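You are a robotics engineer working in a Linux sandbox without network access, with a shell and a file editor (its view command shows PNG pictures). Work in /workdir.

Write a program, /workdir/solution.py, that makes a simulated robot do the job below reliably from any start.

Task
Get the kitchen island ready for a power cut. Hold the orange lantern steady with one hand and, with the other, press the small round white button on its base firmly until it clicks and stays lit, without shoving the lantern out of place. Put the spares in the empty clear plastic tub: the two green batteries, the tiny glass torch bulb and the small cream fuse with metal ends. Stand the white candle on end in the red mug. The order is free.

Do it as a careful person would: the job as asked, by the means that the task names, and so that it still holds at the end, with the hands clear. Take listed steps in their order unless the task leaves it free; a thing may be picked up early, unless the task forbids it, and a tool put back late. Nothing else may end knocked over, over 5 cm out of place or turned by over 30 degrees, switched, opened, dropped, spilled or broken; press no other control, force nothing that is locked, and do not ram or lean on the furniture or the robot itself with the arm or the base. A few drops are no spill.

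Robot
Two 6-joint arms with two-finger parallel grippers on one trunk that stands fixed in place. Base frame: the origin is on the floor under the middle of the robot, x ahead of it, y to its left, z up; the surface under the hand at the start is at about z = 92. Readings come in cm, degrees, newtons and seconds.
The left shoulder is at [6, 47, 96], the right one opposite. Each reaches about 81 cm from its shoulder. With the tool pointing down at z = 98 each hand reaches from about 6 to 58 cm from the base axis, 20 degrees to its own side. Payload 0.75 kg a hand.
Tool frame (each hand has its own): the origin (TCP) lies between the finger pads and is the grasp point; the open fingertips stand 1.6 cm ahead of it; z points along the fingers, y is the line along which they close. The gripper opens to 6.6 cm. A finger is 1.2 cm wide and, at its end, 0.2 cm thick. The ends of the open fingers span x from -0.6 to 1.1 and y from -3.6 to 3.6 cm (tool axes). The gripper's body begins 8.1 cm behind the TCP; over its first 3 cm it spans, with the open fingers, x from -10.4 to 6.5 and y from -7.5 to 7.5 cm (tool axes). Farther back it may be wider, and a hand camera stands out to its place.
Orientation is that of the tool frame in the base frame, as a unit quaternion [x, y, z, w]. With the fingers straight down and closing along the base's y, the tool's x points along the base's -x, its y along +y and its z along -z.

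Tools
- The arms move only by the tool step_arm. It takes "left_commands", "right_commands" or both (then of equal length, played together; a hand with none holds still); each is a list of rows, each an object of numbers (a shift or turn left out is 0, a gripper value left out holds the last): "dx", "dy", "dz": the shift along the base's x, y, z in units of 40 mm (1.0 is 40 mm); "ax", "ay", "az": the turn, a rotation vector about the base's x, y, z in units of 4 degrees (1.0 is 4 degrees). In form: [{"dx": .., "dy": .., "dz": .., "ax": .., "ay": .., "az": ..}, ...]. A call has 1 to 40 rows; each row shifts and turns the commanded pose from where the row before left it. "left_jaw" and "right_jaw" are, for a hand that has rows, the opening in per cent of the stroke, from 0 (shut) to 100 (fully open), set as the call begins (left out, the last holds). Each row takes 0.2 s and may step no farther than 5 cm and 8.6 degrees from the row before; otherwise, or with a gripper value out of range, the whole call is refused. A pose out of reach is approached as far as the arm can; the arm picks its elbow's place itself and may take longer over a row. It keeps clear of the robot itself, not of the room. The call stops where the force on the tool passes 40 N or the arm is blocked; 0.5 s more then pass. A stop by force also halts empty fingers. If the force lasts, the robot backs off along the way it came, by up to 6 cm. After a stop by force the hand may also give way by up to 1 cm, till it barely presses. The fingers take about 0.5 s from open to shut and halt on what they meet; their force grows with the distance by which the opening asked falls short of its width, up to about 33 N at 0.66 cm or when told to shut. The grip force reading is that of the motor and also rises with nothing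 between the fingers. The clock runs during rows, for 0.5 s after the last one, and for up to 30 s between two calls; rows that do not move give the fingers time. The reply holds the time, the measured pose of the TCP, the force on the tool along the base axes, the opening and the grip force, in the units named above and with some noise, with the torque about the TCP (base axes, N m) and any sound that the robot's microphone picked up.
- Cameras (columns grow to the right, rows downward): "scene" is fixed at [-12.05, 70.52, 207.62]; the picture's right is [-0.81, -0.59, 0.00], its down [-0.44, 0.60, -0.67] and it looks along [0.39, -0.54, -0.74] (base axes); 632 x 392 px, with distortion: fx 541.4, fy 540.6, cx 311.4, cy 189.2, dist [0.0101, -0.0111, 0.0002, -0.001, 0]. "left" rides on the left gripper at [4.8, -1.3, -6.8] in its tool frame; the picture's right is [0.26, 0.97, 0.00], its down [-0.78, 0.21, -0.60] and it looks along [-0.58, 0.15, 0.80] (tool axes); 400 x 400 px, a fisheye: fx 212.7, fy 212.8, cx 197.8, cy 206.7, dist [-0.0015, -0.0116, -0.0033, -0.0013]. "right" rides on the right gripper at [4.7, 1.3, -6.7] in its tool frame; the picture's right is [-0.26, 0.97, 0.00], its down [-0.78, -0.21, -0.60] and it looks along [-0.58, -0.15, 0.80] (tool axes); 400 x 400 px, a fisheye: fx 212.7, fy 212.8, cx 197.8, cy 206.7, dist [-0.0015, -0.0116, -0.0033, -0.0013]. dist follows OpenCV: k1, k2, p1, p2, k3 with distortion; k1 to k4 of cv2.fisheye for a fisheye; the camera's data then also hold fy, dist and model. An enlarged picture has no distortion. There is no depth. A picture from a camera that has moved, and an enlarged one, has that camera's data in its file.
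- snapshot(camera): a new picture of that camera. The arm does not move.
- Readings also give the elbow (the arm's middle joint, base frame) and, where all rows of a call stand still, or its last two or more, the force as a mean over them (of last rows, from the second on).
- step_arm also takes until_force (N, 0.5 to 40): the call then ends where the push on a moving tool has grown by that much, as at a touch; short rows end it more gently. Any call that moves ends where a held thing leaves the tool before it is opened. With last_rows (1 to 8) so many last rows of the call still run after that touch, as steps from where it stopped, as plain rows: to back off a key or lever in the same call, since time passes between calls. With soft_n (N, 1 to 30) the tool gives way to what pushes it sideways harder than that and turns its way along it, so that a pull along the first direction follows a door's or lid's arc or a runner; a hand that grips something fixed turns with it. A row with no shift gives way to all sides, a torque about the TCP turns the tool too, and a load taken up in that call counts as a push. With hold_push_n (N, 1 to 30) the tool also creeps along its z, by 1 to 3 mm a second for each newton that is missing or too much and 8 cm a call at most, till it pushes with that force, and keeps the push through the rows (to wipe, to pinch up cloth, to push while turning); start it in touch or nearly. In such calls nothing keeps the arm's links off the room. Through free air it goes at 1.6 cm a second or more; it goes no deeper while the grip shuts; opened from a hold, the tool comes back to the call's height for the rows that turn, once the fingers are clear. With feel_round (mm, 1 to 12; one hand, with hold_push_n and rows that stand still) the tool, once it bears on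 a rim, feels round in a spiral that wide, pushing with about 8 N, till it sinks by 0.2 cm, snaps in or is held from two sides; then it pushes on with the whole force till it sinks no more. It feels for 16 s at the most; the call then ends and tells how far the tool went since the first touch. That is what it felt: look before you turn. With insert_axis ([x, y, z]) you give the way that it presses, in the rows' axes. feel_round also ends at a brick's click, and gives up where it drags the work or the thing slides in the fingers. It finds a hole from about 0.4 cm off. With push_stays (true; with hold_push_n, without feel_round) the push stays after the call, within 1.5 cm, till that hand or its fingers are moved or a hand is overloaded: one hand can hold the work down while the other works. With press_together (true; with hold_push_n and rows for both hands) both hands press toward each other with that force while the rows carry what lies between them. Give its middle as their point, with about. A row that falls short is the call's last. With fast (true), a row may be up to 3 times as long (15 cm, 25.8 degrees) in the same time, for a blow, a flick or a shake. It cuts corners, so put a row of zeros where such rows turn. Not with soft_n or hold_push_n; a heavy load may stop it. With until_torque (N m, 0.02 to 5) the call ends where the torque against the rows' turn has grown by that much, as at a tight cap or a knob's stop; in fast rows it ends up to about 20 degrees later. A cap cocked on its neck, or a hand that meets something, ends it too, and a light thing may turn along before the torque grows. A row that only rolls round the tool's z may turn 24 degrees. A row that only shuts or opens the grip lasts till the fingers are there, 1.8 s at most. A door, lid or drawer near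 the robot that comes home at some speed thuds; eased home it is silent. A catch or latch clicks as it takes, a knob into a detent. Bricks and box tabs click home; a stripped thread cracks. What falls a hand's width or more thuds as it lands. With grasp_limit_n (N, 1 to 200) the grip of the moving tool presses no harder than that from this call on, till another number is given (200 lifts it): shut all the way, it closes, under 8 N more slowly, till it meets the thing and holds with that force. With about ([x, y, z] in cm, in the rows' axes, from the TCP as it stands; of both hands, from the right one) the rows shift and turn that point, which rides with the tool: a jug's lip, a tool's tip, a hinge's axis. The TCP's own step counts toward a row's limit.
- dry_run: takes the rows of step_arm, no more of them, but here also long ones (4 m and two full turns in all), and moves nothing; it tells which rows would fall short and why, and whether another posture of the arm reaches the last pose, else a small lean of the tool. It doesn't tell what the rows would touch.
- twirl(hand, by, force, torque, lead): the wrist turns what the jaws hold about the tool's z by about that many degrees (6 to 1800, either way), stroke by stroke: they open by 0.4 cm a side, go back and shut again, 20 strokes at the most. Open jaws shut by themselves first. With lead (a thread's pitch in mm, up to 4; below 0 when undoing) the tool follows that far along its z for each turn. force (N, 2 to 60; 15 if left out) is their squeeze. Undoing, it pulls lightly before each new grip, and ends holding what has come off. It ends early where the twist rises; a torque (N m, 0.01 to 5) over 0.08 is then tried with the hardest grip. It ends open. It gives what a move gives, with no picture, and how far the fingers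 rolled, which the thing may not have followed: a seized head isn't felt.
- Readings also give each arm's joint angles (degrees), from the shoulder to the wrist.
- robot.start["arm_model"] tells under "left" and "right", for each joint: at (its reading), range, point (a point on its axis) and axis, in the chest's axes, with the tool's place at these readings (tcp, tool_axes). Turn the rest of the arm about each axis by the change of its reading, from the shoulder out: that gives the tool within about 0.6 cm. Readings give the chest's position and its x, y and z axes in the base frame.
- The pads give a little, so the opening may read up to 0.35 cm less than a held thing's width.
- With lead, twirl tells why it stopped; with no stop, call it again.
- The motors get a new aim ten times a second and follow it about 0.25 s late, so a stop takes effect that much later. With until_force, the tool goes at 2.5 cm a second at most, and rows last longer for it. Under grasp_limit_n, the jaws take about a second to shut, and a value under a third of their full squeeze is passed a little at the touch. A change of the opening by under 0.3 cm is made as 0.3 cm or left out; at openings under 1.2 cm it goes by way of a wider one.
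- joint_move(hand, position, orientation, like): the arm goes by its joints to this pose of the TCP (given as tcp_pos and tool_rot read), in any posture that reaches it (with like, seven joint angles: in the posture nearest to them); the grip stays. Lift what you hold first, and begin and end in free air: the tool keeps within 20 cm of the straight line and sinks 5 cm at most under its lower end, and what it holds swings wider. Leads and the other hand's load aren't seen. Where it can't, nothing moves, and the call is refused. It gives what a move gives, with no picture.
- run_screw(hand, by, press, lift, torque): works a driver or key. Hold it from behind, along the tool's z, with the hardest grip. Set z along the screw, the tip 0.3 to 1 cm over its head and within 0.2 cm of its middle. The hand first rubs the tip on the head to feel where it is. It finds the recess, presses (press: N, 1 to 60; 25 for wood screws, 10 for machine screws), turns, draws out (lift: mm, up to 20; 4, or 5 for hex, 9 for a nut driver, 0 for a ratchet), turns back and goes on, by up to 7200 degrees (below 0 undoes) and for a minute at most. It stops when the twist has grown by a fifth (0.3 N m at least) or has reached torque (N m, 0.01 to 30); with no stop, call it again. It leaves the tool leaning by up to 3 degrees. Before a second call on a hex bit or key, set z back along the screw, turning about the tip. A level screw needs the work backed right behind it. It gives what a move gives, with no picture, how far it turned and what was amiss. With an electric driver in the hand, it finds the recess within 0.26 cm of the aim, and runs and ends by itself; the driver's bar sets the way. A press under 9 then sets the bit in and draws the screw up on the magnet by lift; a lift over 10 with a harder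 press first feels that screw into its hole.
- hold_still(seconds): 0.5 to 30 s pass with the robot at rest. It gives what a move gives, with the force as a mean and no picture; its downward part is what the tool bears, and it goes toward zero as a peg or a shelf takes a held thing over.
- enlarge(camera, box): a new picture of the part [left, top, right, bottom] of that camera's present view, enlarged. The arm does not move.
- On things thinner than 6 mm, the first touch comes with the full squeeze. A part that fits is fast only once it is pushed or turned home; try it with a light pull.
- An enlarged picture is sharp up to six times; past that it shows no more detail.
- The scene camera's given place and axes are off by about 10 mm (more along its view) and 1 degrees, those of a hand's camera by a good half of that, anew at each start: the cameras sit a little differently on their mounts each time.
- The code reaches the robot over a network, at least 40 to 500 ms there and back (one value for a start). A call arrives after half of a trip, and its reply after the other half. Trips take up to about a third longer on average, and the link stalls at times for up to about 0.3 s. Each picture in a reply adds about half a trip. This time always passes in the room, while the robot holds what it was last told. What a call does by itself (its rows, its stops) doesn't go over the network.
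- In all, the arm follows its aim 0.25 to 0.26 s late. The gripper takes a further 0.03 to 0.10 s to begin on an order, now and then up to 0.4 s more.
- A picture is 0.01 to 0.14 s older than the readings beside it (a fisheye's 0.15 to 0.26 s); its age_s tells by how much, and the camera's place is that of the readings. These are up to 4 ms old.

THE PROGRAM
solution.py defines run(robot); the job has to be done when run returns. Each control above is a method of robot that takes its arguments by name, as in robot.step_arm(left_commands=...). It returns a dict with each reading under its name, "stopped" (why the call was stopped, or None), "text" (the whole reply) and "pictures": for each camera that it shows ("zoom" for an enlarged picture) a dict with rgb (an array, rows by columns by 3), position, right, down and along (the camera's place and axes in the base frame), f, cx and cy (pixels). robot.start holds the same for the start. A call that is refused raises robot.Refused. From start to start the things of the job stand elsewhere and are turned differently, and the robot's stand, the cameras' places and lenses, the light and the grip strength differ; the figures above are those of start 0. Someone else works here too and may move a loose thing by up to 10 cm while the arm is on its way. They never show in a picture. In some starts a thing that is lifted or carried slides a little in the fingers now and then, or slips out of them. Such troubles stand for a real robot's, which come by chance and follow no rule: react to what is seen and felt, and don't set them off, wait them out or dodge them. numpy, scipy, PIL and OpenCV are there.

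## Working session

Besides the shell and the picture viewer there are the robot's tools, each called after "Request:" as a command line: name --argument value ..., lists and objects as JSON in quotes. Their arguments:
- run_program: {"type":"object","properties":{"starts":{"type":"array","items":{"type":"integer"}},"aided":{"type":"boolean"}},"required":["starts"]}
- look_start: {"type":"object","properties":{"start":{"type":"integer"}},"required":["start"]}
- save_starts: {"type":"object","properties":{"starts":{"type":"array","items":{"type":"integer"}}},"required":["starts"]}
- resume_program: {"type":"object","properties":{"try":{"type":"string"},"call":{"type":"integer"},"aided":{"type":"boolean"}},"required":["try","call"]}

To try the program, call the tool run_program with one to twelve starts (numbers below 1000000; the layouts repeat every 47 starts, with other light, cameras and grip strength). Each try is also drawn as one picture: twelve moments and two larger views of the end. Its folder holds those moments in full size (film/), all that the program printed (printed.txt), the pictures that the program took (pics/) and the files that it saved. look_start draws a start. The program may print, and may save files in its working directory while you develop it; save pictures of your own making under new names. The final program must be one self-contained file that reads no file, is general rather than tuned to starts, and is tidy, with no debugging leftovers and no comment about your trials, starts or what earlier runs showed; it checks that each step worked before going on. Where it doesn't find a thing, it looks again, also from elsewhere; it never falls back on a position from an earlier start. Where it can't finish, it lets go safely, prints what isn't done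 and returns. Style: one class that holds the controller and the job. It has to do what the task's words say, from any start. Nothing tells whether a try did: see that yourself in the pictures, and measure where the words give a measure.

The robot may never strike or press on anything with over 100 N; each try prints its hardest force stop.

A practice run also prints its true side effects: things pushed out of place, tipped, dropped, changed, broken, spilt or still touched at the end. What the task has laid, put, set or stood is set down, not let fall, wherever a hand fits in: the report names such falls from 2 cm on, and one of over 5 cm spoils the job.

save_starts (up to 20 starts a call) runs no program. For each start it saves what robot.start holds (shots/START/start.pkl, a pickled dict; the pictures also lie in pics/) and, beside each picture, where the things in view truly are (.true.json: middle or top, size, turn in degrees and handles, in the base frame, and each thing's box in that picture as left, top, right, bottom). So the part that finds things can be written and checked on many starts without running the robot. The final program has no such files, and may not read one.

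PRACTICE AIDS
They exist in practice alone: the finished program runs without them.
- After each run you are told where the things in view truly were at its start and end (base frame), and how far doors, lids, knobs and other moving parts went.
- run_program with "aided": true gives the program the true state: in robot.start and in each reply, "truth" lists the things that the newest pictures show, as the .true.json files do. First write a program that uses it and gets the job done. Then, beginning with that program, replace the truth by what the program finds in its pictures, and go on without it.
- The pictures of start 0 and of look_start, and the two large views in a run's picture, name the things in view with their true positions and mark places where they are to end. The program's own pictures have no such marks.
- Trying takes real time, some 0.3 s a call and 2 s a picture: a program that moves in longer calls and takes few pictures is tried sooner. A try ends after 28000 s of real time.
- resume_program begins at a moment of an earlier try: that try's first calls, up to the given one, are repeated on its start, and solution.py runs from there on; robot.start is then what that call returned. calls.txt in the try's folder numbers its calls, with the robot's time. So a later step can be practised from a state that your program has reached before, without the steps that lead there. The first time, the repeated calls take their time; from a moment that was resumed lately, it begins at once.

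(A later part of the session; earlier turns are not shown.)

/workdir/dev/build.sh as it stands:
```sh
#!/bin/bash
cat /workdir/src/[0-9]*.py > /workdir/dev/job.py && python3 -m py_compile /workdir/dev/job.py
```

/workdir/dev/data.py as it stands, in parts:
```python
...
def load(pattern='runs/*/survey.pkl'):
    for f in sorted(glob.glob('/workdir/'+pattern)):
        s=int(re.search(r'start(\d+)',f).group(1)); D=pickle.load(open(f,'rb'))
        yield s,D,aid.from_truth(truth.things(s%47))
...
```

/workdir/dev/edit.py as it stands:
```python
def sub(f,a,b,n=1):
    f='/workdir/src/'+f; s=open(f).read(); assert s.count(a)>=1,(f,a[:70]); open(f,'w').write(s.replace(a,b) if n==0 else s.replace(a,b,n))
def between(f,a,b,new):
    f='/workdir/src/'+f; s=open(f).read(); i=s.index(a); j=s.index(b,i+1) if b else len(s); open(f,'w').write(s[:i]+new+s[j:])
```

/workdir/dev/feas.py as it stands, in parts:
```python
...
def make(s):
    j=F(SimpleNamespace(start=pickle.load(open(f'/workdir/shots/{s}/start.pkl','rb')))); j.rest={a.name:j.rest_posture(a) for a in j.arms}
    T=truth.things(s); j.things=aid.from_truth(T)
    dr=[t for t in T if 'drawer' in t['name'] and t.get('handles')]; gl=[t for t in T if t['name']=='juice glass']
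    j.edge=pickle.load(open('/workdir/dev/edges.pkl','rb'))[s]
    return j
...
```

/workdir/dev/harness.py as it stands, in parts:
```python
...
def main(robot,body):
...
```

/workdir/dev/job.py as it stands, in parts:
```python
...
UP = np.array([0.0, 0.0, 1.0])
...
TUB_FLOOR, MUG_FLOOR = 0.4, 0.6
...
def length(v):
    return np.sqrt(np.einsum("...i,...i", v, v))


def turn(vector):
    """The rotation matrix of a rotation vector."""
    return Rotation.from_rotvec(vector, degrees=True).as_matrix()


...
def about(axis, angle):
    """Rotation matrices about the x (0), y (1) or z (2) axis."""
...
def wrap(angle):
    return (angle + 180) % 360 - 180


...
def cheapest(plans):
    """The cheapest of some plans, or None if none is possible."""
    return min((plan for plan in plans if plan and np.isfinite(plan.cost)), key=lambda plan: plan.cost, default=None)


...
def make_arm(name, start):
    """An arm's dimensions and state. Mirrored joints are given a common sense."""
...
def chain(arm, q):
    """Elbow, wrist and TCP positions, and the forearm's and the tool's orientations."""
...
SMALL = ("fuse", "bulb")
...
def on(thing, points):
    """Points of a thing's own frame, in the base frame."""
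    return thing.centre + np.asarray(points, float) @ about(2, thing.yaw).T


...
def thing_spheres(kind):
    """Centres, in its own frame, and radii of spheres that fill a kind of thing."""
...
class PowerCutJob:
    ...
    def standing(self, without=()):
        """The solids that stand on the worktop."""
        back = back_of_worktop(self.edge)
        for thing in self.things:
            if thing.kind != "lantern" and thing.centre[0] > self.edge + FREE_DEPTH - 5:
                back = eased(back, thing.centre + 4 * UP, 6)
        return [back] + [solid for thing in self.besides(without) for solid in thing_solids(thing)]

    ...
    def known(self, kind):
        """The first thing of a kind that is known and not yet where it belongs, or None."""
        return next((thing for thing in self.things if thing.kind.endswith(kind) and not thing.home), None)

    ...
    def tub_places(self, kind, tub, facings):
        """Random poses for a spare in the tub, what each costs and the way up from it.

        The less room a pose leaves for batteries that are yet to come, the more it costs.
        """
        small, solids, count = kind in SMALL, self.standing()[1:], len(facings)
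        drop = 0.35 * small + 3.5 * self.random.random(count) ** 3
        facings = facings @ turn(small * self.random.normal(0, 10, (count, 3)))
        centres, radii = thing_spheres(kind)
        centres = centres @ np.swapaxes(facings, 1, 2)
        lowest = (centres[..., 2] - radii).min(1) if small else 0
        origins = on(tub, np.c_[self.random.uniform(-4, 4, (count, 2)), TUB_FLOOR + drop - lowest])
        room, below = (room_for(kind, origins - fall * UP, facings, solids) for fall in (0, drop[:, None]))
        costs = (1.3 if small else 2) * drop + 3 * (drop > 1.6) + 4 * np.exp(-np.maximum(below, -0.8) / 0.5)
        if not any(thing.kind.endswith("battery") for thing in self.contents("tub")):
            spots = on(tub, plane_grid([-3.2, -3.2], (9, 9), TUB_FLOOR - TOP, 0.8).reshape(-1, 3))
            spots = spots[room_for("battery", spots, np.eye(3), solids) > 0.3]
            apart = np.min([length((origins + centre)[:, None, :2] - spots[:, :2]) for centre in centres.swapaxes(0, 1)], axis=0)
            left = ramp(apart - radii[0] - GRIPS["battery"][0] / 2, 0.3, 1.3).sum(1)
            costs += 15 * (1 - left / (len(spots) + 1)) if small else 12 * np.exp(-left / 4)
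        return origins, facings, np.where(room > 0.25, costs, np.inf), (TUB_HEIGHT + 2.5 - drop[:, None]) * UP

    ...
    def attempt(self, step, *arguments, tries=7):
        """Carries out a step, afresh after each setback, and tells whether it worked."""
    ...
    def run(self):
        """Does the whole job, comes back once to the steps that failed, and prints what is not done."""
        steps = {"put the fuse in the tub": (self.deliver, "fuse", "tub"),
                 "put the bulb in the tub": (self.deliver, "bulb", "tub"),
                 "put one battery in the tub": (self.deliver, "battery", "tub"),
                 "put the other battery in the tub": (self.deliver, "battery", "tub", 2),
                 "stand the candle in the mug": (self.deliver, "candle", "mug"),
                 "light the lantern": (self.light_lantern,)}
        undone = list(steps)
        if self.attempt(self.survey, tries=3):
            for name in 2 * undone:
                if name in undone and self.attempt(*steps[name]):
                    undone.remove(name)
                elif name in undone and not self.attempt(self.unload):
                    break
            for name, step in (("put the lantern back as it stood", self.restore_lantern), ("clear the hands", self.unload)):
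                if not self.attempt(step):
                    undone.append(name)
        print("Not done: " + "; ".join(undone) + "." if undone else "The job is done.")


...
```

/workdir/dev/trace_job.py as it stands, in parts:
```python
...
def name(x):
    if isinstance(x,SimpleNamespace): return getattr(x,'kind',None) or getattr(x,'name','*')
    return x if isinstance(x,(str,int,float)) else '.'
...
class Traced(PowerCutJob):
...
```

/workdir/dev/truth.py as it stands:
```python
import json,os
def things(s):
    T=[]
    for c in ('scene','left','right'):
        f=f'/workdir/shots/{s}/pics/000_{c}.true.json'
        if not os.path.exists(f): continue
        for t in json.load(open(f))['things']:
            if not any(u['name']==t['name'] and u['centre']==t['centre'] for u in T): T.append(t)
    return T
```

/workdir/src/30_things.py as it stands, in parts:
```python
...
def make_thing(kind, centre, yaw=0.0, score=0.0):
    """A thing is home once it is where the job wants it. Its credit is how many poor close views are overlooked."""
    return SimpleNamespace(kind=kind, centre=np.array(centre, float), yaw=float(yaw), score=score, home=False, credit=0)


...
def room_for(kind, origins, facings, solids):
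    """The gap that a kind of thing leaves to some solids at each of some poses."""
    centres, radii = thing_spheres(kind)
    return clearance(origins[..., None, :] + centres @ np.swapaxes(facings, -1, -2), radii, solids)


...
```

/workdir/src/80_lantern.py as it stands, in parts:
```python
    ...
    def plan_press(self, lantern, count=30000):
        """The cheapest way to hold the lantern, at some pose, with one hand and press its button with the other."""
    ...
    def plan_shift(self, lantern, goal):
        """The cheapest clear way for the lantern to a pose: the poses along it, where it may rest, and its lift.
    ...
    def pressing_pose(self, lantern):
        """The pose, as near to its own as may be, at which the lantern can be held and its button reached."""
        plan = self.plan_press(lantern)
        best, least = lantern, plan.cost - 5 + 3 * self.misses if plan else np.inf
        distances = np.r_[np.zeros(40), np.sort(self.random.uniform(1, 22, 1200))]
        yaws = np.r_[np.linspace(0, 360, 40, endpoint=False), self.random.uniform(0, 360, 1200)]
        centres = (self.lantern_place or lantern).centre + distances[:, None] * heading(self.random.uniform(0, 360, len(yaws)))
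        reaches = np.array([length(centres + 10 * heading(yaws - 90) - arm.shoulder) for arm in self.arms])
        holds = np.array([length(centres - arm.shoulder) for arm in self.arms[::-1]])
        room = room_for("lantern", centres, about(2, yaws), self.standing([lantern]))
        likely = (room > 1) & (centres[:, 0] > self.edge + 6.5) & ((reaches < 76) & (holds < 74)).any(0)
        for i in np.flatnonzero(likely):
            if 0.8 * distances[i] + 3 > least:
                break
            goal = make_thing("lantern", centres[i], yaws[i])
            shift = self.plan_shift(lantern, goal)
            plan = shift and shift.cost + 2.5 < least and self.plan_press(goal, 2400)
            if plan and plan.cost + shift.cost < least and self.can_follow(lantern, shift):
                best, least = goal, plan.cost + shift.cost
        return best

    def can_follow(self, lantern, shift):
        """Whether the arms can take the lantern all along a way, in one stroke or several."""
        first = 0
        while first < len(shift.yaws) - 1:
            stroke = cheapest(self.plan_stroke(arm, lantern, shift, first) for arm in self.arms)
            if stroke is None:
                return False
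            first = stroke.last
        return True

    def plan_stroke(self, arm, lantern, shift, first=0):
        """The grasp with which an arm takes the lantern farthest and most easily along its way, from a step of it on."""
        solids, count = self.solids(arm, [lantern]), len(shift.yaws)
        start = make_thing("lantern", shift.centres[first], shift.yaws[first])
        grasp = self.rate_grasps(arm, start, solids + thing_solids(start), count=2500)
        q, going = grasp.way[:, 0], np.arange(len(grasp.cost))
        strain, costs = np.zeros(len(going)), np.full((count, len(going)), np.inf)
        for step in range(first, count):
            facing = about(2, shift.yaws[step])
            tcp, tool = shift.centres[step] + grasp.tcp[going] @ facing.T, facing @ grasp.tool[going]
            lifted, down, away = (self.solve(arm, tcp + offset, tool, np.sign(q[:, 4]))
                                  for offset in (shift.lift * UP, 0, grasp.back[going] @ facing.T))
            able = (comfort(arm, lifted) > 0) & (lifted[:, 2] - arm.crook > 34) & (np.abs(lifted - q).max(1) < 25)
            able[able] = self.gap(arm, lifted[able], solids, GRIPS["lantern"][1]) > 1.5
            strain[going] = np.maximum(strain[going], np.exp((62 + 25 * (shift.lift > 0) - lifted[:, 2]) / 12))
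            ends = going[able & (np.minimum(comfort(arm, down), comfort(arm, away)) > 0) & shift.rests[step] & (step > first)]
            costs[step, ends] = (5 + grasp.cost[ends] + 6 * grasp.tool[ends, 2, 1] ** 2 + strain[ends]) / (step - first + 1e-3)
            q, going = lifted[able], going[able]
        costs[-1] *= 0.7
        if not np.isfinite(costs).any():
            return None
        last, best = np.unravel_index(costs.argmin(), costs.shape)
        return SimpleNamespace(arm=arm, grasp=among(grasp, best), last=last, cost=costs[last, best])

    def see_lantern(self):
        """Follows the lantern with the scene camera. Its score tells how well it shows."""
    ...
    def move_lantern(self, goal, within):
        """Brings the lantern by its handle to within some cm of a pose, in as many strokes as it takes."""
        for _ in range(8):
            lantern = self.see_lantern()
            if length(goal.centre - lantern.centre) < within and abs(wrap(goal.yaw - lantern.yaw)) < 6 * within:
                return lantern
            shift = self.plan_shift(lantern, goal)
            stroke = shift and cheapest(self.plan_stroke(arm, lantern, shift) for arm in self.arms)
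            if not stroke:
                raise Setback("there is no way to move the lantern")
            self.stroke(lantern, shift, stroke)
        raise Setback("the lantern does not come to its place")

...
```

```bash
cd /workdir; PYTHONPATH=dev python3 - <<'E'
from edit import sub, between
sub('80_lantern.py','''            if plan and plan.cost + shift.cost < least and self.can_follow(lantern, shift):
                best, least = goal, plan.cost + shift.cost
''','''            if plan and plan.cost + shift.cost + 1 < least:
                cost = plan.cost + shift.cost + self.toil(lantern, shift)
                best, least = (goal, cost) if cost < least else (best, least)
''')
between('80_lantern.py','    def can_follow','    def plan_stroke','''    def toil(self, lantern, shift):
        """What the strokes cost that take the lantern all along a way. It is infinite if the arms cannot do so."""
        first, total = 0, 0.0
        while first < len(shift.yaws) - 1:
            stroke = cheapest(self.plan_stroke(arm, lantern, shift, first) for arm in self.arms)
            if stroke is None or total > 15:
                return np.inf
            first, total = stroke.last, total + 0.15 * stroke.cost * (stroke.last - first)
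        return total

''')
sub('80_lantern.py','''        for _ in range(8):
            lantern = self.see_lantern()
            if length(goal.centre - lantern.centre) < within and abs(wrap(goal.yaw - lantern.yaw)) < 6 * within:
''','''        for strokes in range(8):
            lantern = self.see_lantern()
            if length(goal.centre - lantern.centre) < within + 0.15 * strokes and abs(wrap(goal.yaw - lantern.yaw)) < 10 + strokes:
''')
E
bash dev/build.sh
cat > dev/feas4.py <<'E'
import sys; sys.path.insert(0,'/workdir/dev')
from feas import *
rng=np.random.default_rng(int(sys.argv[1]))
for s in map(int,sys.argv[2:]):
    j=make(s); t0=time.time()
    j.things=[t for t in j.things if t.kind in('lantern','tub','mug')]
    m=j.known('mug'); j.things.append(make_thing('standing candle',m.centre))
    L=j.known('lantern')
    if int(sys.argv[1]):
        for _ in range(50):
            L.yaw=rng.uniform(-180,180)
            if room_for('lantern',L.centre[None],about(2,np.array([L.yaw])),j.standing([L]))[0]>0.5: break
    P=j.lantern_place=make_thing('lantern',L.centre,L.yaw)
    g=j.pressing_pose(L); t1=time.time()-t0; p=j.plan_press(g); out=''
    if g is not L:
      for goal in (g,P):
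        out+=' |'
        for n in range(8):
            if length(goal.centre-L.centre)<1+.15*n and abs(wrap(goal.yaw-L.yaw))<10+n: break
            sh=j.plan_shift(L,goal); st=sh and cheapest(j.plan_stroke(a,L,sh) for a in j.arms)
            if not st: out+=' STUCK'; break
            out+=f' [{st.arm.name[0]} {st.last}/{len(sh.yaws)-1} l{sh.lift} y{abs(st.grasp.tool[2,1]):.1f} b{st.grasp.way[0,2]:.0f}]'; L.centre,L.yaw=sh.centres[st.last],sh.yaws[st.last]
    print(f'{s:2d} e{j.edge:.0f} {t1:.0f}s L{P.centre[:2]}{P.yaw:.0f} shift {length(g.centre-P.centre):.1f} turn {wrap(g.yaw-P.yaw):.0f}',p and f'{p.presser.name} {p.cost:.1f} bend {p.posture[2]:.0f}/{p.grasp.way[0,2]:.0f}',out,flush=True)
E
(timeout 560 python3 dev/feas4.py 1 6 7 29 9 20 31 33 6 7 29 14 19 6 29 > /tmp/f0.txt 2>&1 &) ; timeout 560 python3 dev/feas4.py 2 29 29 29 29 6 6 7 7 14 9 8 20 3 11 > /tmp/f1.txt 2>&1; sleep 15; cat /tmp/f0.txt /tmp/f1.txt
```

```text
 6 e45 9s L[64.3 -9.8]162 shift 0.0 turn 45 left 5.0 bend 77/58  | [r 8/8 l0 y0.9 b48] | [r 7/8 l0 y0.9 b50]
 7 e39 23s L[61.2  9. ]103 shift 2.0 turn 138 left 4.1 bend 108/57  | [l 10/23 l0 y0.5 b46] [l 9/13 l0 y0.9 b49] [l 4/4 l0 y1.0 b56] | [l 7/23 l0 y1.0 b54] [l 8/16 l0 y0.8 b49] [l 8/8 l0 y0.6 b56]
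29 e43 2s L[62.1 -1.6]-111 shift 0.0 turn 0 left 3.8 bend 88/71 
 9 e39 28s L[57.8 -8.6]109 shift 0.0 turn 107 left 2.6 bend 91/67  | [r 11/18 l0 y1.0 b52] [r 7/7 l0 y0.4 b52] | [r 11/18 l0 y0.9 b56] [r 7/7 l0 y0.9 b56]
20 e38 2s L[56.8  4.1]-111 shift 0.0 turn 0 left 3.5 bend 105/67 
31 e34 9s L[56.4 -5. ]112 shift 2.7 turn 110 left 2.5 bend 103/71  | [r 14/19 l0 y1.0 b57] [r 5/5 l0 y0.1 b61] | [r 13/19 l0 y0.9 b48] [r 6/6 l0 y1.0 b62]
33 e35 2s L[56.3 -4.3]-135 shift 0.0 turn 0 left 2.4 bend 100/62 
 6 e45 40s L[64.3 -9.8]84 shift 2.7 turn 137 left 3.3 bend 82/65  | [r 6/23 l0 y1.0 b52] [r 7/17 l0 y1.0 b47] [r 9/10 l0 y0.8 b48] | [r 10/22 l0 y0.9 b48] [r 7/12 l0 y1.0 b50] [r 5/5 l0 y1.0 b51]
 7 e39 36s L[61.2  9. ]84 shift 2.0 turn 158 left 4.2 bend 109/57  | [l 8/27 l0 y0.9 b52] [l 7/19 l0 y0.0 b62] [l 10/12 l0 y1.0 b46] | [l 9/25 l0 y1.0 b52] [l 10/16 l0 y0.2 b48] [l 6/6 l0 y0.9 b52]
29 e43 2s L[62.1 -1.6]-76 shift 0.0 turn 0 right 4.1 bend 93/60 
14 e30 5s L[ 58.  -26.7]-151 shift 14.2 turn 31 left 3.9 bend 71/110  | [r 15/15 l2 y0.0 b91] | [r 15/15 l2 y0.0 b110]
19 e34 3s L[ 54.1 -10.4]-102 shift 0.0 turn 0 left 2.8 bend 84/63 
 6 e45 14s L[64.3 -9.8]138 shift 0.0 turn 87 left 4.4 bend 79/56  | [r 8/15 l0 y1.0 b46] [r 7/7 l0 y0.4 b47] | [r 7/15 l0 y0.4 b53] [r 8/8 l0 y1.0 b45]
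29 e43 1s L[62.1 -1.6]-66 shift 0.0 turn 0 right 3.8 bend 94/63 
29 e43 3s L[62.1 -1.6]-86 shift 0.0 turn 0 right 4.3 bend 85/61 
29 e43 2s L[62.1 -1.6]-73 shift 0.0 turn 0 right 3.9 bend 92/63 
29 e43 117s L[62.1 -1.6]113 shift 2.9 turn 86 left 3.6 bend 88/52  | [r 2/15 l0 y1.0 b52] [r 2/13 l0 y1.0 b48] [r 4/11 l0 y1.0 b58] [r 7/7 l0 y1.0 b47] | [r 7/15 l0 y1.0 b47] [r 3/8 l0 y1.0 b51] [r 3/5 l0 y1.0 b46]
29 e43 1s L[62.1 -1.6]-147 shift 0.0 turn 0 left 3.9 bend 92/75 
 6 e45 47s L[64.3 -9.8]82 shift 0.0 turn 125 left 4.8 bend 78/57  | [r 5/21 l0 y1.0 b49] [r 6/16 l0 y1.0 b50] [r 7/10 l0 y0.9 b47] [r 3/3 l0 y0.1 b48] | [r 8/21 l0 y0.9 b48] [r 5/13 l0 y1.0 b53] [r 6/8 l0 y1.0 b49]
 6 e45 2s L[64.3 -9.8]-112 shift 0.0 turn 0 left 6.3 bend 73/77 
 7 e39 55s L[61.2  9. ]33 shift 9.6 turn -54 right 1.9 bend 96/75  | [l 10/10 l2 y1.0 b61] | [l 10/10 l2 y1.0 b64]
 7 e39 1s L[61.2  9. ]-159 shift 0.0 turn 0 left 8.0 bend 99/47 
14 e30 9s L[ 58.  -26.7]-11 shift 10.7 turn -109 left 7.3 bend 65/104  | [r 19/19 l2 y0.9 b65] | [r 19/19 l2 y0.9 b65]
 9 e39 62s L[57.8 -8.6]46 shift 2.3 turn 148 left 2.6 bend 84/72  | [r 12/25 l0 y0.9 b50] [r 13/13 l0 y0.9 b51] | [r 15/25 l0 y1.0 b62] [r 10/10 l0 y0.9 b58]
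 8 e38 54s L[54.9 -1. ]69 shift 1.6 turn -51 right 4.4 bend 82/69  | [r 9/9 l0 y0.2 b50] | [r 9/9 l0 y0.0 b54]
20 e38 28s L[56.8  4.1]141 shift 0.0 turn 57 left 5.2 bend 117/69  | [l 10/10 l0 y0.8 b49] | [l 10/10 l0 y0.9 b52]
 3 e33 11s L[55.7 -4. ]170 shift 2.4 turn 97 left 3.6 bend 93/79  | [r 13/17 l0 y0.7 b49] [r 4/4 l0 y0.2 b70] | [r 13/17 l0 y0.4 b50] [r 4/4 l0 y0.8 b57]
11 e35 2s L[55.1 -4.6]-56 shift 0.0 turn 0 right 3.4 bend 115/77 
```

```bash
cd /workdir; cat > dev/phantom.py <<'E'
import sys,pickle; sys.path.insert(0,'/workdir/dev')
from job import *
np.set_printoptions(precision=1,suppress=True,linewidth=200)
def jac(arm,q):
    elbow,wrist,tcp,forearm,tool=chain(arm,q); across=about(2,q[0])[:,1]
    axes=np.array([UP,across,across,forearm[:,2],forearm[:,1],tool[:,2]])
    lev=tcp-np.array([arm.shoulder,arm.shoulder,elbow,wrist,wrist,wrist])
    return np.hstack([np.cross(axes,lev)/100,axes])
for run in sys.argv[1:]:
    log=pickle.load(open(run+'/log.pkl','rb')); s=int(run.split('start')[1])%47
    st=pickle.load(open(f'shots/{s}/start.pkl','rb'))
    for n in ('left','right'):
        arm=make_arm(n,st); T=[]; big=[]
        for i,(m,k,r) in enumerate(log):
            if m=='step_arm' and n+'_commands' in k and len(k[n+'_commands'])>5:
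                q=np.array(r[n+'_joint angles'])[arm.joints]*arm.sense; w=np.r_[r[n+'_ft_force'],r[n+'_ft_torque']]
                t=jac(arm,q)@w; T.append(t)
                if length(w[:3])>24: big.append((i,q.round(0),w,t))
        T=np.array(T); print(run,n,len(T),'abs tau 50/90%',np.percentile(abs(T),50,axis=0).round(2).tolist(),np.percentile(abs(T),90,axis=0).round(2).tolist())
        if '29' in run:
            for b in big[:25]: print('   ',*b)
E
python3 dev/phantom.py runs/022_start29 runs/022_start7 runs/022_start12 runs/022_start15 runs/022_start31 runs/020_start6
```

```text
runs/022_start29 left 27 abs tau 50/90% [0.5, 1.77, 5.14, 0.35, 4.16, 0.04] [2.41, 3.61, 7.2, 0.9, 6.0, 0.08]
    15 [ -28.   12.   59.  -14.   87. -108.] [ 18.7 -11.2  12.   -0.3  -0.3   0.1] [ 0.5 -1.8 -6.5 -0.6 -5.3 -0. ]
    39 [-25.  40.  44.  -9.  57. -15.] [-29.8  12.3  -9.6  -0.   -0.5   0.1] [-1.6  3.6  7.5  0.1  5.8  0.1]
    51 [ -24.   31.   54.   -0.   66. -112.] [ 25.6 -11.3   5.2  -0.3  -0.4  -0.1] [ 0.  -1.4 -6.7 -0.1 -5.9  0. ]
    67 [-31.  38.  54.  33.  46. 136.] [-22.8  13.2  -4.3   0.3   0.3   0.3] [ 2.1  1.5  5.8 -0.4  4.8  0.1]
    89 [-37.  34.  54.  44. 102. -96.] [-19.8  15.9  -7.8  -0.1   0.2   0.1] [ 3.9  1.6  5.4 -1.   4.9  0.1]
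    115 [ -21.   32.   49.   -8.   74. -143.] [ 29.5 -12.1   8.5   0.1  -0.2   0. ] [ 0.3 -2.2 -7.5 -0.1 -6.6  0.1]
    131 [-33.  39.  42.  38.  64. -48.] [-26.8  18.4 -12.3  -0.1  -0.4  -0.2] [ 3.8  3.8  7.2 -0.6  6.2  0. ]
    147 [ -24.   30.   51.   -2.   72. -144.] [ 27.1 -13.1   8.1   0.1  -0.2  -0. ] [-0.6 -2.  -7.2 -0.1 -6.2  0.1]
    489 [-52.  38.  73.  67.  28.  44.] [ 14.7 -19.5  -4.1   0.2   0.1   0.5] [-2.1  2.9 -2.9  0.3 -2.2 -0.1]
runs/022_start29 right 122 abs tau 50/90% [0.99, 2.53, 1.93, 0.17, 1.93, 0.06] [2.69, 5.19, 4.19, 0.49, 2.98, 0.11]
    153 [ 20.  32.  50.  -5.  97. 140.] [-23.2  -9.5  -9.6   0.1  -0.2   0.1] [-1.   2.8  6.5 -0.   4.8 -0. ]
    259 [29. 40. 49. 99. 31. -8.] [-21.5 -15.2  -1.4   0.1   0.    0.5] [ 1.2 -4.7 -0.1  0.1  2.7  0.1]
    268 [ 34.  34.  59. 122.  18. -31.] [24.7 16.8 -4.8  0.1 -0.3  0.3] [-1.   9.8  2.3 -0.3 -1.7 -0.1]
    273 [ 33.  27.  73. 133.  22. -44.] [19.2 14.7  0.  -0.3  0.2 -0.3] [-0.2  5.2 -0.6  0.1 -1.4 -0.1]
    282 [ 30.  40.  50. 102.  30. -12.] [-21.1 -14.7  -1.5  -0.    0.    0.5] [ 1.3 -4.5  0.1 -0.1  2.5  0.1]
    291 [ 34.  34.  60. 129.  18. -40.] [22.3 14.5 -5.3  0.1 -0.2  0.3] [-1.3  9.4  2.5 -0.2 -1.7 -0. ]
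    305 [  35.   34.   49.   31.   20. -117.] [-22.5 -11.5  -7.9   0.3  -0.2  -0.2] [ 3.1 -0.3  3.4  0.1  2.4  0.1]
    317 [  35.   25.   63.   34.   15. -120.] [22.9 11.9  3.7 -0.3  0.2  0.2] [-2.7  3.5 -2.2 -0.2 -1.7 -0.1]
    329 [  34.   37.   43.   32.   24. -117.] [-24.  -14.4  -8.8   0.3  -0.2  -0.2] [ 2.2 -0.4  3.3  0.   2.6  0. ]
    337 [  34.   28.   57.   40.   20. -125.] [23.  10.8  4.3 -0.2  0.3  0.3] [-3.5  3.1 -2.1 -0.1 -2.1  0.1]
    357 [ 47.  37.  51.  91. -35.  -0.] [-21.1 -23.8  -7.2   0.   -0.1   0.3] [-3.8 -2.2  2.7  0.6 -3.5  0. ]
    362 [ 50.  29.  65.  82. -38.  10.] [17.9 19.1  1.2  0.   0.2  0.4] [ 2.7  5.1 -0.8 -0.2  3.4  0.1]
    380 [  49.   38.   52. -101.   42.    8.] [-20.9 -25.2 -15.1  -0.1   0.1   0.5] [-4.4  3.1  6.2  2.   3.6 -0. ]
    385 [  52.   30.   66. -106.   47.   16.] [17.3 19.8  1.1  0.   0.2  0.4] [ 3.2  5.1 -0.7 -0.4 -3.9  0.1]
    400 [ 44.  30.  51. -46.  32. -22.] [-18.5 -23.6 -16.4   0.    0.    0.4] [-4.6  4.4  7.9  0.7  5.  -0.1]
    420 [ 38.  27.  59.  -0.  15. 144.] [27.6 17.4  2.6 -0.3  0.3  0. ] [-2.   5.8 -1.5 -0.2 -1.4 -0. ]
    449 [ 36.  23.  62.  23.  17. -75.] [22.9 11.7  6.3 -0.2  0.4  0.2] [-2.9  2.3 -3.  -0.  -2.1  0.1]
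    495 [ 30.  26.  57.  48.  29. -90.] [23.9 12.   6.9 -0.2  0.1  0.2] [-2.9  2.1 -3.2  0.  -3.  -0.1]
    514 [  47.   38.   51. -101.   34.    6.] [-17.7 -16.9 -13.7   0.1  -0.1  -0.4] [-2.2  3.7  5.5  1.4  2.6  0. ]
    522 [  48.   30.   67. -110.   34.   18.] [18.9 17.2  1.  -0.   0.2  0.4] [ 1.4  5.  -0.7 -0.2 -2.6  0.1]
    532 [ 41.  33.  50. -43.  23. -35.] [-16.9 -17.7  -7.1   0.1  -0.3   0.2] [-2.6 -0.7  3.1  0.   2.4 -0. ]
    538 [  35.   32.   51.   25.   18. -104.] [-23.9 -11.4 -15.    0.1  -0.4  -0.2] [ 3.4  4.3  6.9 -0.2  3.6 -0.1]
    543 [  34.   23.   66.   33.   15. -112.] [22.1 10.6  4.3 -0.3  0.2  0.2] [-3.   2.9 -2.5 -0.2 -1.8 -0.1]
    560 [ 43.  36.  54.  83. -22.   6.] [-18.9 -15.2 -11.4  -0.   -0.1  -0.5] [-0.9  2.6  5.1  0.7 -1.7 -0.1]
    577 [ 46.  39.  49.  85. -32.   4.] [-19.4 -18.   -2.9  -0.1  -0.   -0.4] [-2.1 -3.8  0.7  0.1 -2.9 -0.1]
runs/022_start7 left 58 abs tau 50/90% [0.48, 0.79, 3.51, 0.37, 2.91, 0.05] [3.94, 5.04, 6.33, 0.64, 4.84, 0.11]
runs/022_start7 right 16 abs tau 50/90% [0.72, 1.93, 4.66, 0.22, 3.36, 0.03] [1.49, 2.99, 6.35, 0.51, 5.17, 0.07]
runs/022_start12 left 20 abs tau 50/90% [0.55, 2.07, 3.93, 0.37, 2.58, 0.04] [1.77, 4.15, 6.91, 0.52, 5.83, 0.08]
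runs/022_start12 right 39 abs tau 50/90% [0.51, 1.66, 3.97, 0.35, 2.6, 0.03] [2.12, 3.41, 6.88, 0.9, 5.25, 0.1]
runs/022_start15 left 30 abs tau 50/90% [0.37, 1.79, 3.83, 0.31, 2.46, 0.03] [1.81, 3.64, 6.52, 0.57, 5.66, 0.08]
runs/022_start15 right 15 abs tau 50/90% [0.39, 1.45, 3.95, 0.31, 2.8, 0.03] [1.36, 2.5, 6.35, 0.58, 5.15, 0.06]
runs/022_start31 left 27 abs tau 50/90% [0.49, 0.97, 3.79, 0.28, 2.97, 0.04] [1.25, 2.56, 5.76, 0.69, 5.07, 0.09]
runs/022_start31 right 24 abs tau 50/90% [0.48, 1.22, 4.04, 0.24, 3.08, 0.04] [3.41, 3.8, 7.39, 0.83, 4.78, 0.09]
runs/020_start6 left 37 abs tau 50/90% [0.44, 1.67, 4.23, 0.29, 2.6, 0.04] [1.83, 4.65, 6.83, 0.49, 5.65, 0.1]
runs/020_start6 right 32 abs tau 50/90% [0.58, 0.88, 3.29, 0.36, 2.56, 0.04] [2.96, 3.52, 5.98, 0.55, 3.42, 0.13]
```

```bash
cd /workdir; for s in 12:45:66 26:14:90 7:14:48; do IFS=: read n a b <<< "$s"; echo == $n; awk -v a=$a -v b=$b '$1>=a && $1<=b' runs/022_start$n/log.txt | cut -c1-170; done
```

```text
== 12
  46     93s   lowered [-0.11  0.08 -0.29] width 1.28
  46     93s   release right 2.4
  47     95s    jaw right 2.4 -> 2.37 F 0.1 tip [49.56  0.19  4.83] z [ 0.56  0.27 -0.78] q [ 53.  36.  60. -21.  51.  69.]
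  49     98s  check_delivery tub
  53    115s   confirm tub(50.2,-2.5,0.0,-105) -> tub(50.3,-2.9,0.0,-101) 0.69 reg err(-0.9,-0.6,-93) z3.5 t0
  53    115s   detect fuse ('fuse(49.6,0.6,0.0,-7)', 0.54, 'err(-0.3,-0.4,0) z1.1 t16')
  53    115s   shows_inside fuse(49.6,0.6,0.0,-7) True err(-0.3,-0.4,0) z1.1 t16
  53    115s recover
  55    117s deliver bulb tub
  55    117s  check_delivery tub
  55    117s  pick bulb .
  55    117s   plan left 168 grasps -> tub 29.2 at [50.05 -1.86  4.04] z [ 0.58 -0.29 -0.76] roll -0.19
  55    117s   plan right 1179 grasps -> tub 14.8 at [54.21 -0.73  1.33] z [ 0.51  0.39 -0.77] roll 0.00
  55    117s   take right bulb *
  57    125s    confirm bulb(36.0,-10.8,0.0,-175) -> bulb(36.1,-10.9,0.0,-175) 0.44 reg err(-0.3,-0.6,0) z0.6 t0
  59    127s    confirm bulb(36.1,-10.9,0.0,-175) -> bulb(36.1,-10.9,0.0,-175) 0.30 reg err(-0.3,-0.6,0) z0.6 t0
  59    127s SETBACK the bulb does not show where it was
  59    127s recover
  63    135s deliver bulb tub
  63    135s  check_delivery tub
== 26
  18     34s route 3 legs
  24     49s stock 8 views; edge 34.5 scene [ 0.28  2.38  1.09  0.39 -0.14 -0.1 ]
  24     49s    lantern(51.7,-21.5,0.0,98) 0.71 err(-0.4,-0.1,-0) z13.4 t0
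  24     49s    mug(51.7,-36.1,0.0,-156) 0.59 err(-0.2,-0.5,-3) z4.5 t0
  24     49s    battery(48.7,31.8,0.0,0) 0.60 err(-0.1,-0.1,-83) z3.0 t0
  24     49s    battery(39.9,6.8,0.0,0) 0.50 err(-0.2,-0.2,-87) z3.0 t0
  24     49s    tub(55.3,-1.9,0.0,-19) 0.76 err(-0.1,-0.7,-0) z3.5 t0
  24     49s    candle(38.3,-35.7,0.0,75) 0.77 err(-0.5,-0.4,180) z1.0 t0
  24     49s    fuse(50.0,9.3,0.0,167) 0.52 err(-0.2,-0.3,-180) z0.7 t0
  24     49s    bulb(41.0,-4.8,0.0,-162) 0.65 err(-0.4,-0.3,-0) z0.6 t0
  24     49s recover
  26     64s deliver fuse tub
  26     64s  check_delivery tub
  26     64s  pick fuse .
  26     64s   plan left 760 grasps -> tub 28.4 at [53.9  -3.14  4.93] z [ 0.52 -0.45 -0.72] roll 0.12
  26     64s   plan right 0 grasps -> tub None
  26     64s   take left fuse *
  27     68s    jaw left 2.8 -> 2.81 F 0.1 tip [19.75 62.23 26.57] z [ 0.22  0.25 -0.94] q [ 49. -34.  94.  -0. 102.   4.]
  29     74s    confirm fuse(50.0,9.3,0.0,167) -> fuse(50.0,9.3,0.0,166) 0.52 reg err(-0.2,-0.3,179) z0.7 t0
  31     76s    confirm fuse(50.0,9.3,0.0,166) -> fuse(50.0,9.3,0.0,166) 0.47 reg err(-0.2,-0.3,179) z0.7 t0
  34     82s    jaw left 0 -> 1.28 F 22.0 tip [50.06  9.23  0.25] z [ 0.39 -0.04 -0.92] q [-46.  34.  66.  16.  63. -28.]
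  36     85s  put left tub
  36     85s   plan left 1 grasps -> tub inf at [57.7  -1.37  1.61] z [ 0.32 -0.26 -0.91] roll 0.12
  36     85s  put left worktop
  36     85s   plan left 1 grasps -> worktop 16.6 at [43.35 -1.02  0.  ] z [ 0.33 -0.21 -0.92] roll 0.12
  43     98s   lowered [-0.07  0.15 -0.02] width 1.28
  43     98s   release left 2.4
  44     99s    jaw left 2.4 -> 2.38 F 0.0 tip [43.37 -0.93  0.37] z [ 0.32 -0.21 -0.92] q [-55.  37.  60.   9.  62.  -7.]
  46    102s SETBACK the fuse has to be gripped anew
  46    102s recover
  49    111s  detect mug None
  49    111s deliver fuse tub
  49    111s  check_delivery tub
  49    111s  pick fuse .
  49    111s   plan left 308 grasps -> tub inf at [52.76 -0.8   1.04] z [ 0.51 -0.33 -0.79] roll 0.39
  49    111s   plan right 307 grasps -> tub 29.2 at [56.86  0.61  4.26] z [ 0.67  0.31 -0.67] roll -0.30
  49    111s   take right fuse *
  50    116s    jaw right 2.8 -> 2.81 F 0.0 tip [ 27.22 -46.28  27.15] z [ 0.36  0.01 -0.93] q [  2. -34.  93.   0. 100.   2.]
  52    122s    confirm fuse(43.3,-0.9,0.0,139) -> fuse(43.3,-1.0,0.0,131) 0.72 reg err(-0.2,-0.3,-180) z0.7 t0
  54    124s    confirm fuse(43.3,-1.0,0.0,131) -> fuse(43.3,-0.9,0.0,131) 0.78 reg err(-0.2,-0.2,-180) z0.7 t0
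  56    128s    jaw right 0 -> 1.28 F 21.9 tip [43.28 -0.85  0.53] z [ 0.52 -0.13 -0.85] q [ 62.  45.  49. -32.  79. -65.]
  58    132s  put right tub
  58    132s   plan right 1 grasps -> tub 28.8 at [56.31  1.57  4.08] z [ 0.6   0.39 -0.7 ] roll -0.30
  61    136s   confirm tub(55.3,-1.9,0.0,-19) -> tub(55.5,-2.1,0.0,-19) 0.89 reg err(0.1,-0.9,-0) z3.5 t0
  65    142s   lowered [-0.24 -0.12  0.06] width 1.28
  65    142s   release right 2.4
  66    144s    jaw right 2.4 -> 2.38 F 0.1 tip [56.03  1.21  4.66] z [ 0.59  0.39 -0.71] q [  47.   41.   54.  -15.   40. -128.]
  68    147s  check_delivery tub
  70    149s   route 3 legs
  72    157s   confirm tub(55.5,-2.1,0.0,-19) -> tub(55.4,-1.9,0.0,-20) 0.70 reg err(0.0,-0.7,-1) z3.5 t0
  72    157s   detect fuse ('fuse(56.4,1.3,0.0,-176)', 0.38, 'err(-0.1,-0.2,179) z1.1 t6')
  72    157s   shows_inside fuse(56.4,1.3,0.0,-176) True err(-0.1,-0.2,179) z1.1 t6
  72    157s recover
  74    160s  detect mug None
  74    160s deliver bulb tub
  74    160s  check_delivery tub
  74    160s  pick bulb .
  74    160s   plan left 262 grasps -> tub 38.2 at [56.41 -3.83  4.27] z [ 0.36 -0.7  -0.62] roll -0.35
  74    160s   plan right 1321 grasps -> tub 25.1 at [57.89 -2.11  4.36] z [ 0.63  0.41 -0.66] roll -0.05
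  74    160s   take right bulb *
  76    168s    confirm bulb(41.0,-4.8,0.0,-162) -> bulb(41.3,-3.8,0.0,147) 0.39 reg err(-0.1,0.7,-51) z0.6 t0
  82    180s    confirm bulb(41.3,-3.8,0.0,147) -> bulb(41.3,-3.8,0.0,147) 0.32 reg err(-0.1,0.7,-51) z0.6 t0
  82    180s SETBACK the bulb does not show where it was
  82    180s recover
  86    189s  detect mug None
  86    189s deliver bulb tub
  86    189s  check_delivery tub
  90    198s  detect bulb ('bulb(41.1,-4.7,0.0,-166)', 0.69, 'err(-0.3,-0.2,-4) z0.6 t0')
  90    198s  pick bulb .
  90    198s   plan left 301 grasps -> tub 31.9 at [55.6  -1.78  4.33] z [ 0.61 -0.38 -0.69] roll -0.18
  90    198s   plan right 1332 grasps -> tub 21.7 at [58.77 -0.32  4.25] z [ 0.74  0.35 -0.58] roll -0.07
  90    198s   take right bulb *
== 7
  29     50s stock 8 views; edge 38.5 scene [ 0.66  0.52  0.15 -0.31 -0.7  -1.17]
  29     50s    lantern(61.3,8.9,0.0,177) 0.60 err(0.1,-0.1,-1) z13.4 t0
  29     50s    mug(60.2,-25.1,0.0,104) 0.53 err(0.3,-0.3,2) z4.5 t0
  29     50s    battery(43.0,43.3,0.0,8) 0.59 err(0.3,-0.1,38) z3.0 t0
  29     50s    battery(62.8,55.8,0.0,8) 0.43 err(0.8,-0.0,-134) z3.0 t0
  29     50s    tub(55.9,33.6,0.0,-78) 0.67 err(0.9,-0.3,91) z3.5 t0
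  29     50s    candle(46.2,-9.9,0.0,111) 0.81 err(0.1,-0.2,-1) z1.0 t0
  29     50s    fuse(53.1,44.1,0.0,21) 0.51 err(0.4,-0.1,0) z0.7 t0
  29     50s    bulb(51.3,23.6,0.0,-66) 0.71 err(0.4,-0.3,-2) z0.6 t0
  29     50s recover
  31     66s deliver fuse tub
  31     66s  check_delivery tub
  31     66s  pick fuse .
  31     66s   plan left 605 grasps -> tub 14.0 at [58.24 31.15  1.21] z [ 0.13 -0.26 -0.96] roll -0.11
  31     66s   plan right 0 grasps -> tub None
  31     66s   take left fuse *
  32     70s    jaw left 2.8 -> 2.79 F 0.1 tip [ 6.33 68.75 27.29] z [ 0.01  0.36 -0.93] q [ 89. -33.  93.  -0. 100.   0.]
  34     75s    confirm fuse(53.1,44.1,0.0,21) -> fuse(53.1,44.0,0.0,22) 0.71 reg err(0.4,-0.2,1) z0.7 t0
  36     77s    confirm fuse(53.1,44.0,0.0,22) -> fuse(53.1,44.0,0.0,22) 0.02 reg err(5.1,-8.7,-57) z0.7 t120
  36     77s SETBACK the fuse does not show where it was
  36     77s recover
  40     86s deliver fuse tub
  40     86s  check_delivery tub
  44     95s  detect fuse ('fuse(48.5,52.6,0.0,-102)', 0.63, 'err(0.5,-0.1,179) z0.7 t120')
  44     95s  pick fuse .
  44     95s   plan left 1115 grasps -> tub 14.3 at [54.65 36.62  1.63] z [ 0.1   0.34 -0.94] roll 0.02
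  44     95s   plan right 0 grasps -> tub None
  44     95s   take left fuse *
  46    105s    confirm fuse(48.5,52.6,0.0,-102) -> fuse(48.4,52.6,0.0,-102) 0.57 reg err(0.4,-0.1,179) z0.7 t120
  48    107s    confirm fuse(48.4,52.6,0.0,-102) -> fuse(48.4,52.6,0.0,-101) 0.51 reg err(0.4,-0.1,180) z0.7 t120
```

```bash
cd /workdir; PYTHONPATH=dev python3 - <<'E'
from edit import sub, between
between('70_carry.py','''        small, solids, count = kind in SMALL''','''        if not any(thing.kind.endswith("battery")''','''        small, solids, count = kind in SMALL, self.standing()[1:], len(facings)
        drop = 0.35 * small + 3.5 * self.random.random(count) ** 3
        facings = facings @ turn(small * self.random.normal(0, 10, (count, 3)))
        centres, radii = thing_spheres(kind)
        centres = centres @ np.swapaxes(facings, 1, 2)
        lowest = (centres[..., 2] - radii).min(1) if small else 0
        origins = on(tub, np.c_[self.random.uniform(-4, 4, (count, 2)), TUB_FLOOR + drop - lowest])
        room, below = (room_for(kind, origins - fall * UP, facings, solids) for fall in (0, drop[:, None]))
        costs = (1.3 if small else 2) * drop + 3 * (drop > 1.6) + 4 * np.exp(-np.maximum(below, -0.8) / 0.5)
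        costs[drop - lowest > 3.9] = np.inf
''')
sub('90_main.py','''                if not self.attempt(step):
''','''                if not self.attempt(step, tries=12):
''')
E
bash dev/build.sh; cat dev/harness.py; ls dev; cat > dev/lantern_only.py <<'E'
import sys,shutil; sys.path.insert(0,'/workdir/dev')
import trace_job, harness
def go(r):
    j=trace_job.Traced(r)
    j.attempt(j.survey,tries=3)
    print(j.attempt(j.light_lantern), j.attempt(j.restore_lantern,tries=12), j.attempt(j.unload))
def run(robot):
    shutil.copy('/workdir/dev/job.py','job.py')
    harness.main(robot, go)
E
cp dev/lantern_only.py solution.py
```

```text
"""Development only: records every call, and replays records."""
import pickle, sys, time, traceback, contextlib, numpy as np
np.set_printoptions(suppress=True,linewidth=200,precision=2)
class Recorder:
    def __init__(s,robot): s._r=robot; s.start=robot.start; s.Refused=robot.Refused; s.log=[('start',{},robot.start)]; s.t=0
    def __getattr__(s,name):
        if name[0]=='_': raise AttributeError(name)
        def call(**k):
            try: r=getattr(s._r,name)(**k)
            except s.Refused as e: s.log.append((name,k,{'refused':str(e)})); print('   REFUSED',name,e); raise
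            s.log.append((name,k,r)); s.t=r.get('time',s.t)
            if r.get('stopped'): print('   STOPPED',len(s.log)-1,r['stopped'])
            for a in r:
                if 'sound' in a or 'hear' in a: print('   SOUND',len(s.log)-1,a,r[a])
            return r
        return call
class End(BaseException): pass
class Replay:
    class Refused(Exception): pass
    def __init__(s,run,stop=None): s.log=pickle.load(open(run+'/log.pkl','rb')); s.start=s.log[0][2]; s.n=0; s.stop=stop or len(s.log)
    def __getattr__(s,name):
        if name[0]=='_': raise AttributeError(name)
        def call(**k):
            s.n+=1
            if s.n>=min(s.stop,len(s.log)): raise End('end')
            n,kk,r=s.log[s.n]
            if n!=name: raise End(f'diverged at {s.n}: {name} vs {n}')
            if 'refused' in r: raise s.Refused(r['refused'])
            return r
        return call
def main(robot,body):
    rec=Recorder(robot); t0=time.time()
    with open('log.txt','w',buffering=1) as f, contextlib.redirect_stdout(f):
        try: body(rec)
        except End as e: print('ABORTED',e); err='aborted'
        except Exception: traceback.print_exc(file=f); err=traceback.format_exc()[-300:]
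        else: err=''
        print('real time',round(time.time()-t0),'cpu',round(time.process_time()))
    pickle.dump(rec.log,open('log.pkl','wb'))
    if err: print(err)
__pycache__
aid.py
aims.py
ba0.py
ba1.py
base.py
build.sh
calls.py
data.py
edges.pkl
edit.py
evalfind.py
exp_lantern1.py
feas.py
feas2.py
feas3.py
feas4.py
full.py
grip.py
harness.py
job.py
lant.py
lastpics.py
m.png
montage.py
o.txt
owed.py
phantom.py
pics.py
reach.py
reg0.py
rel.py
replay.py
show.sh
showsurvey.py
stiff.py
tab.py
trace_job.py
truth.py
why.py
```

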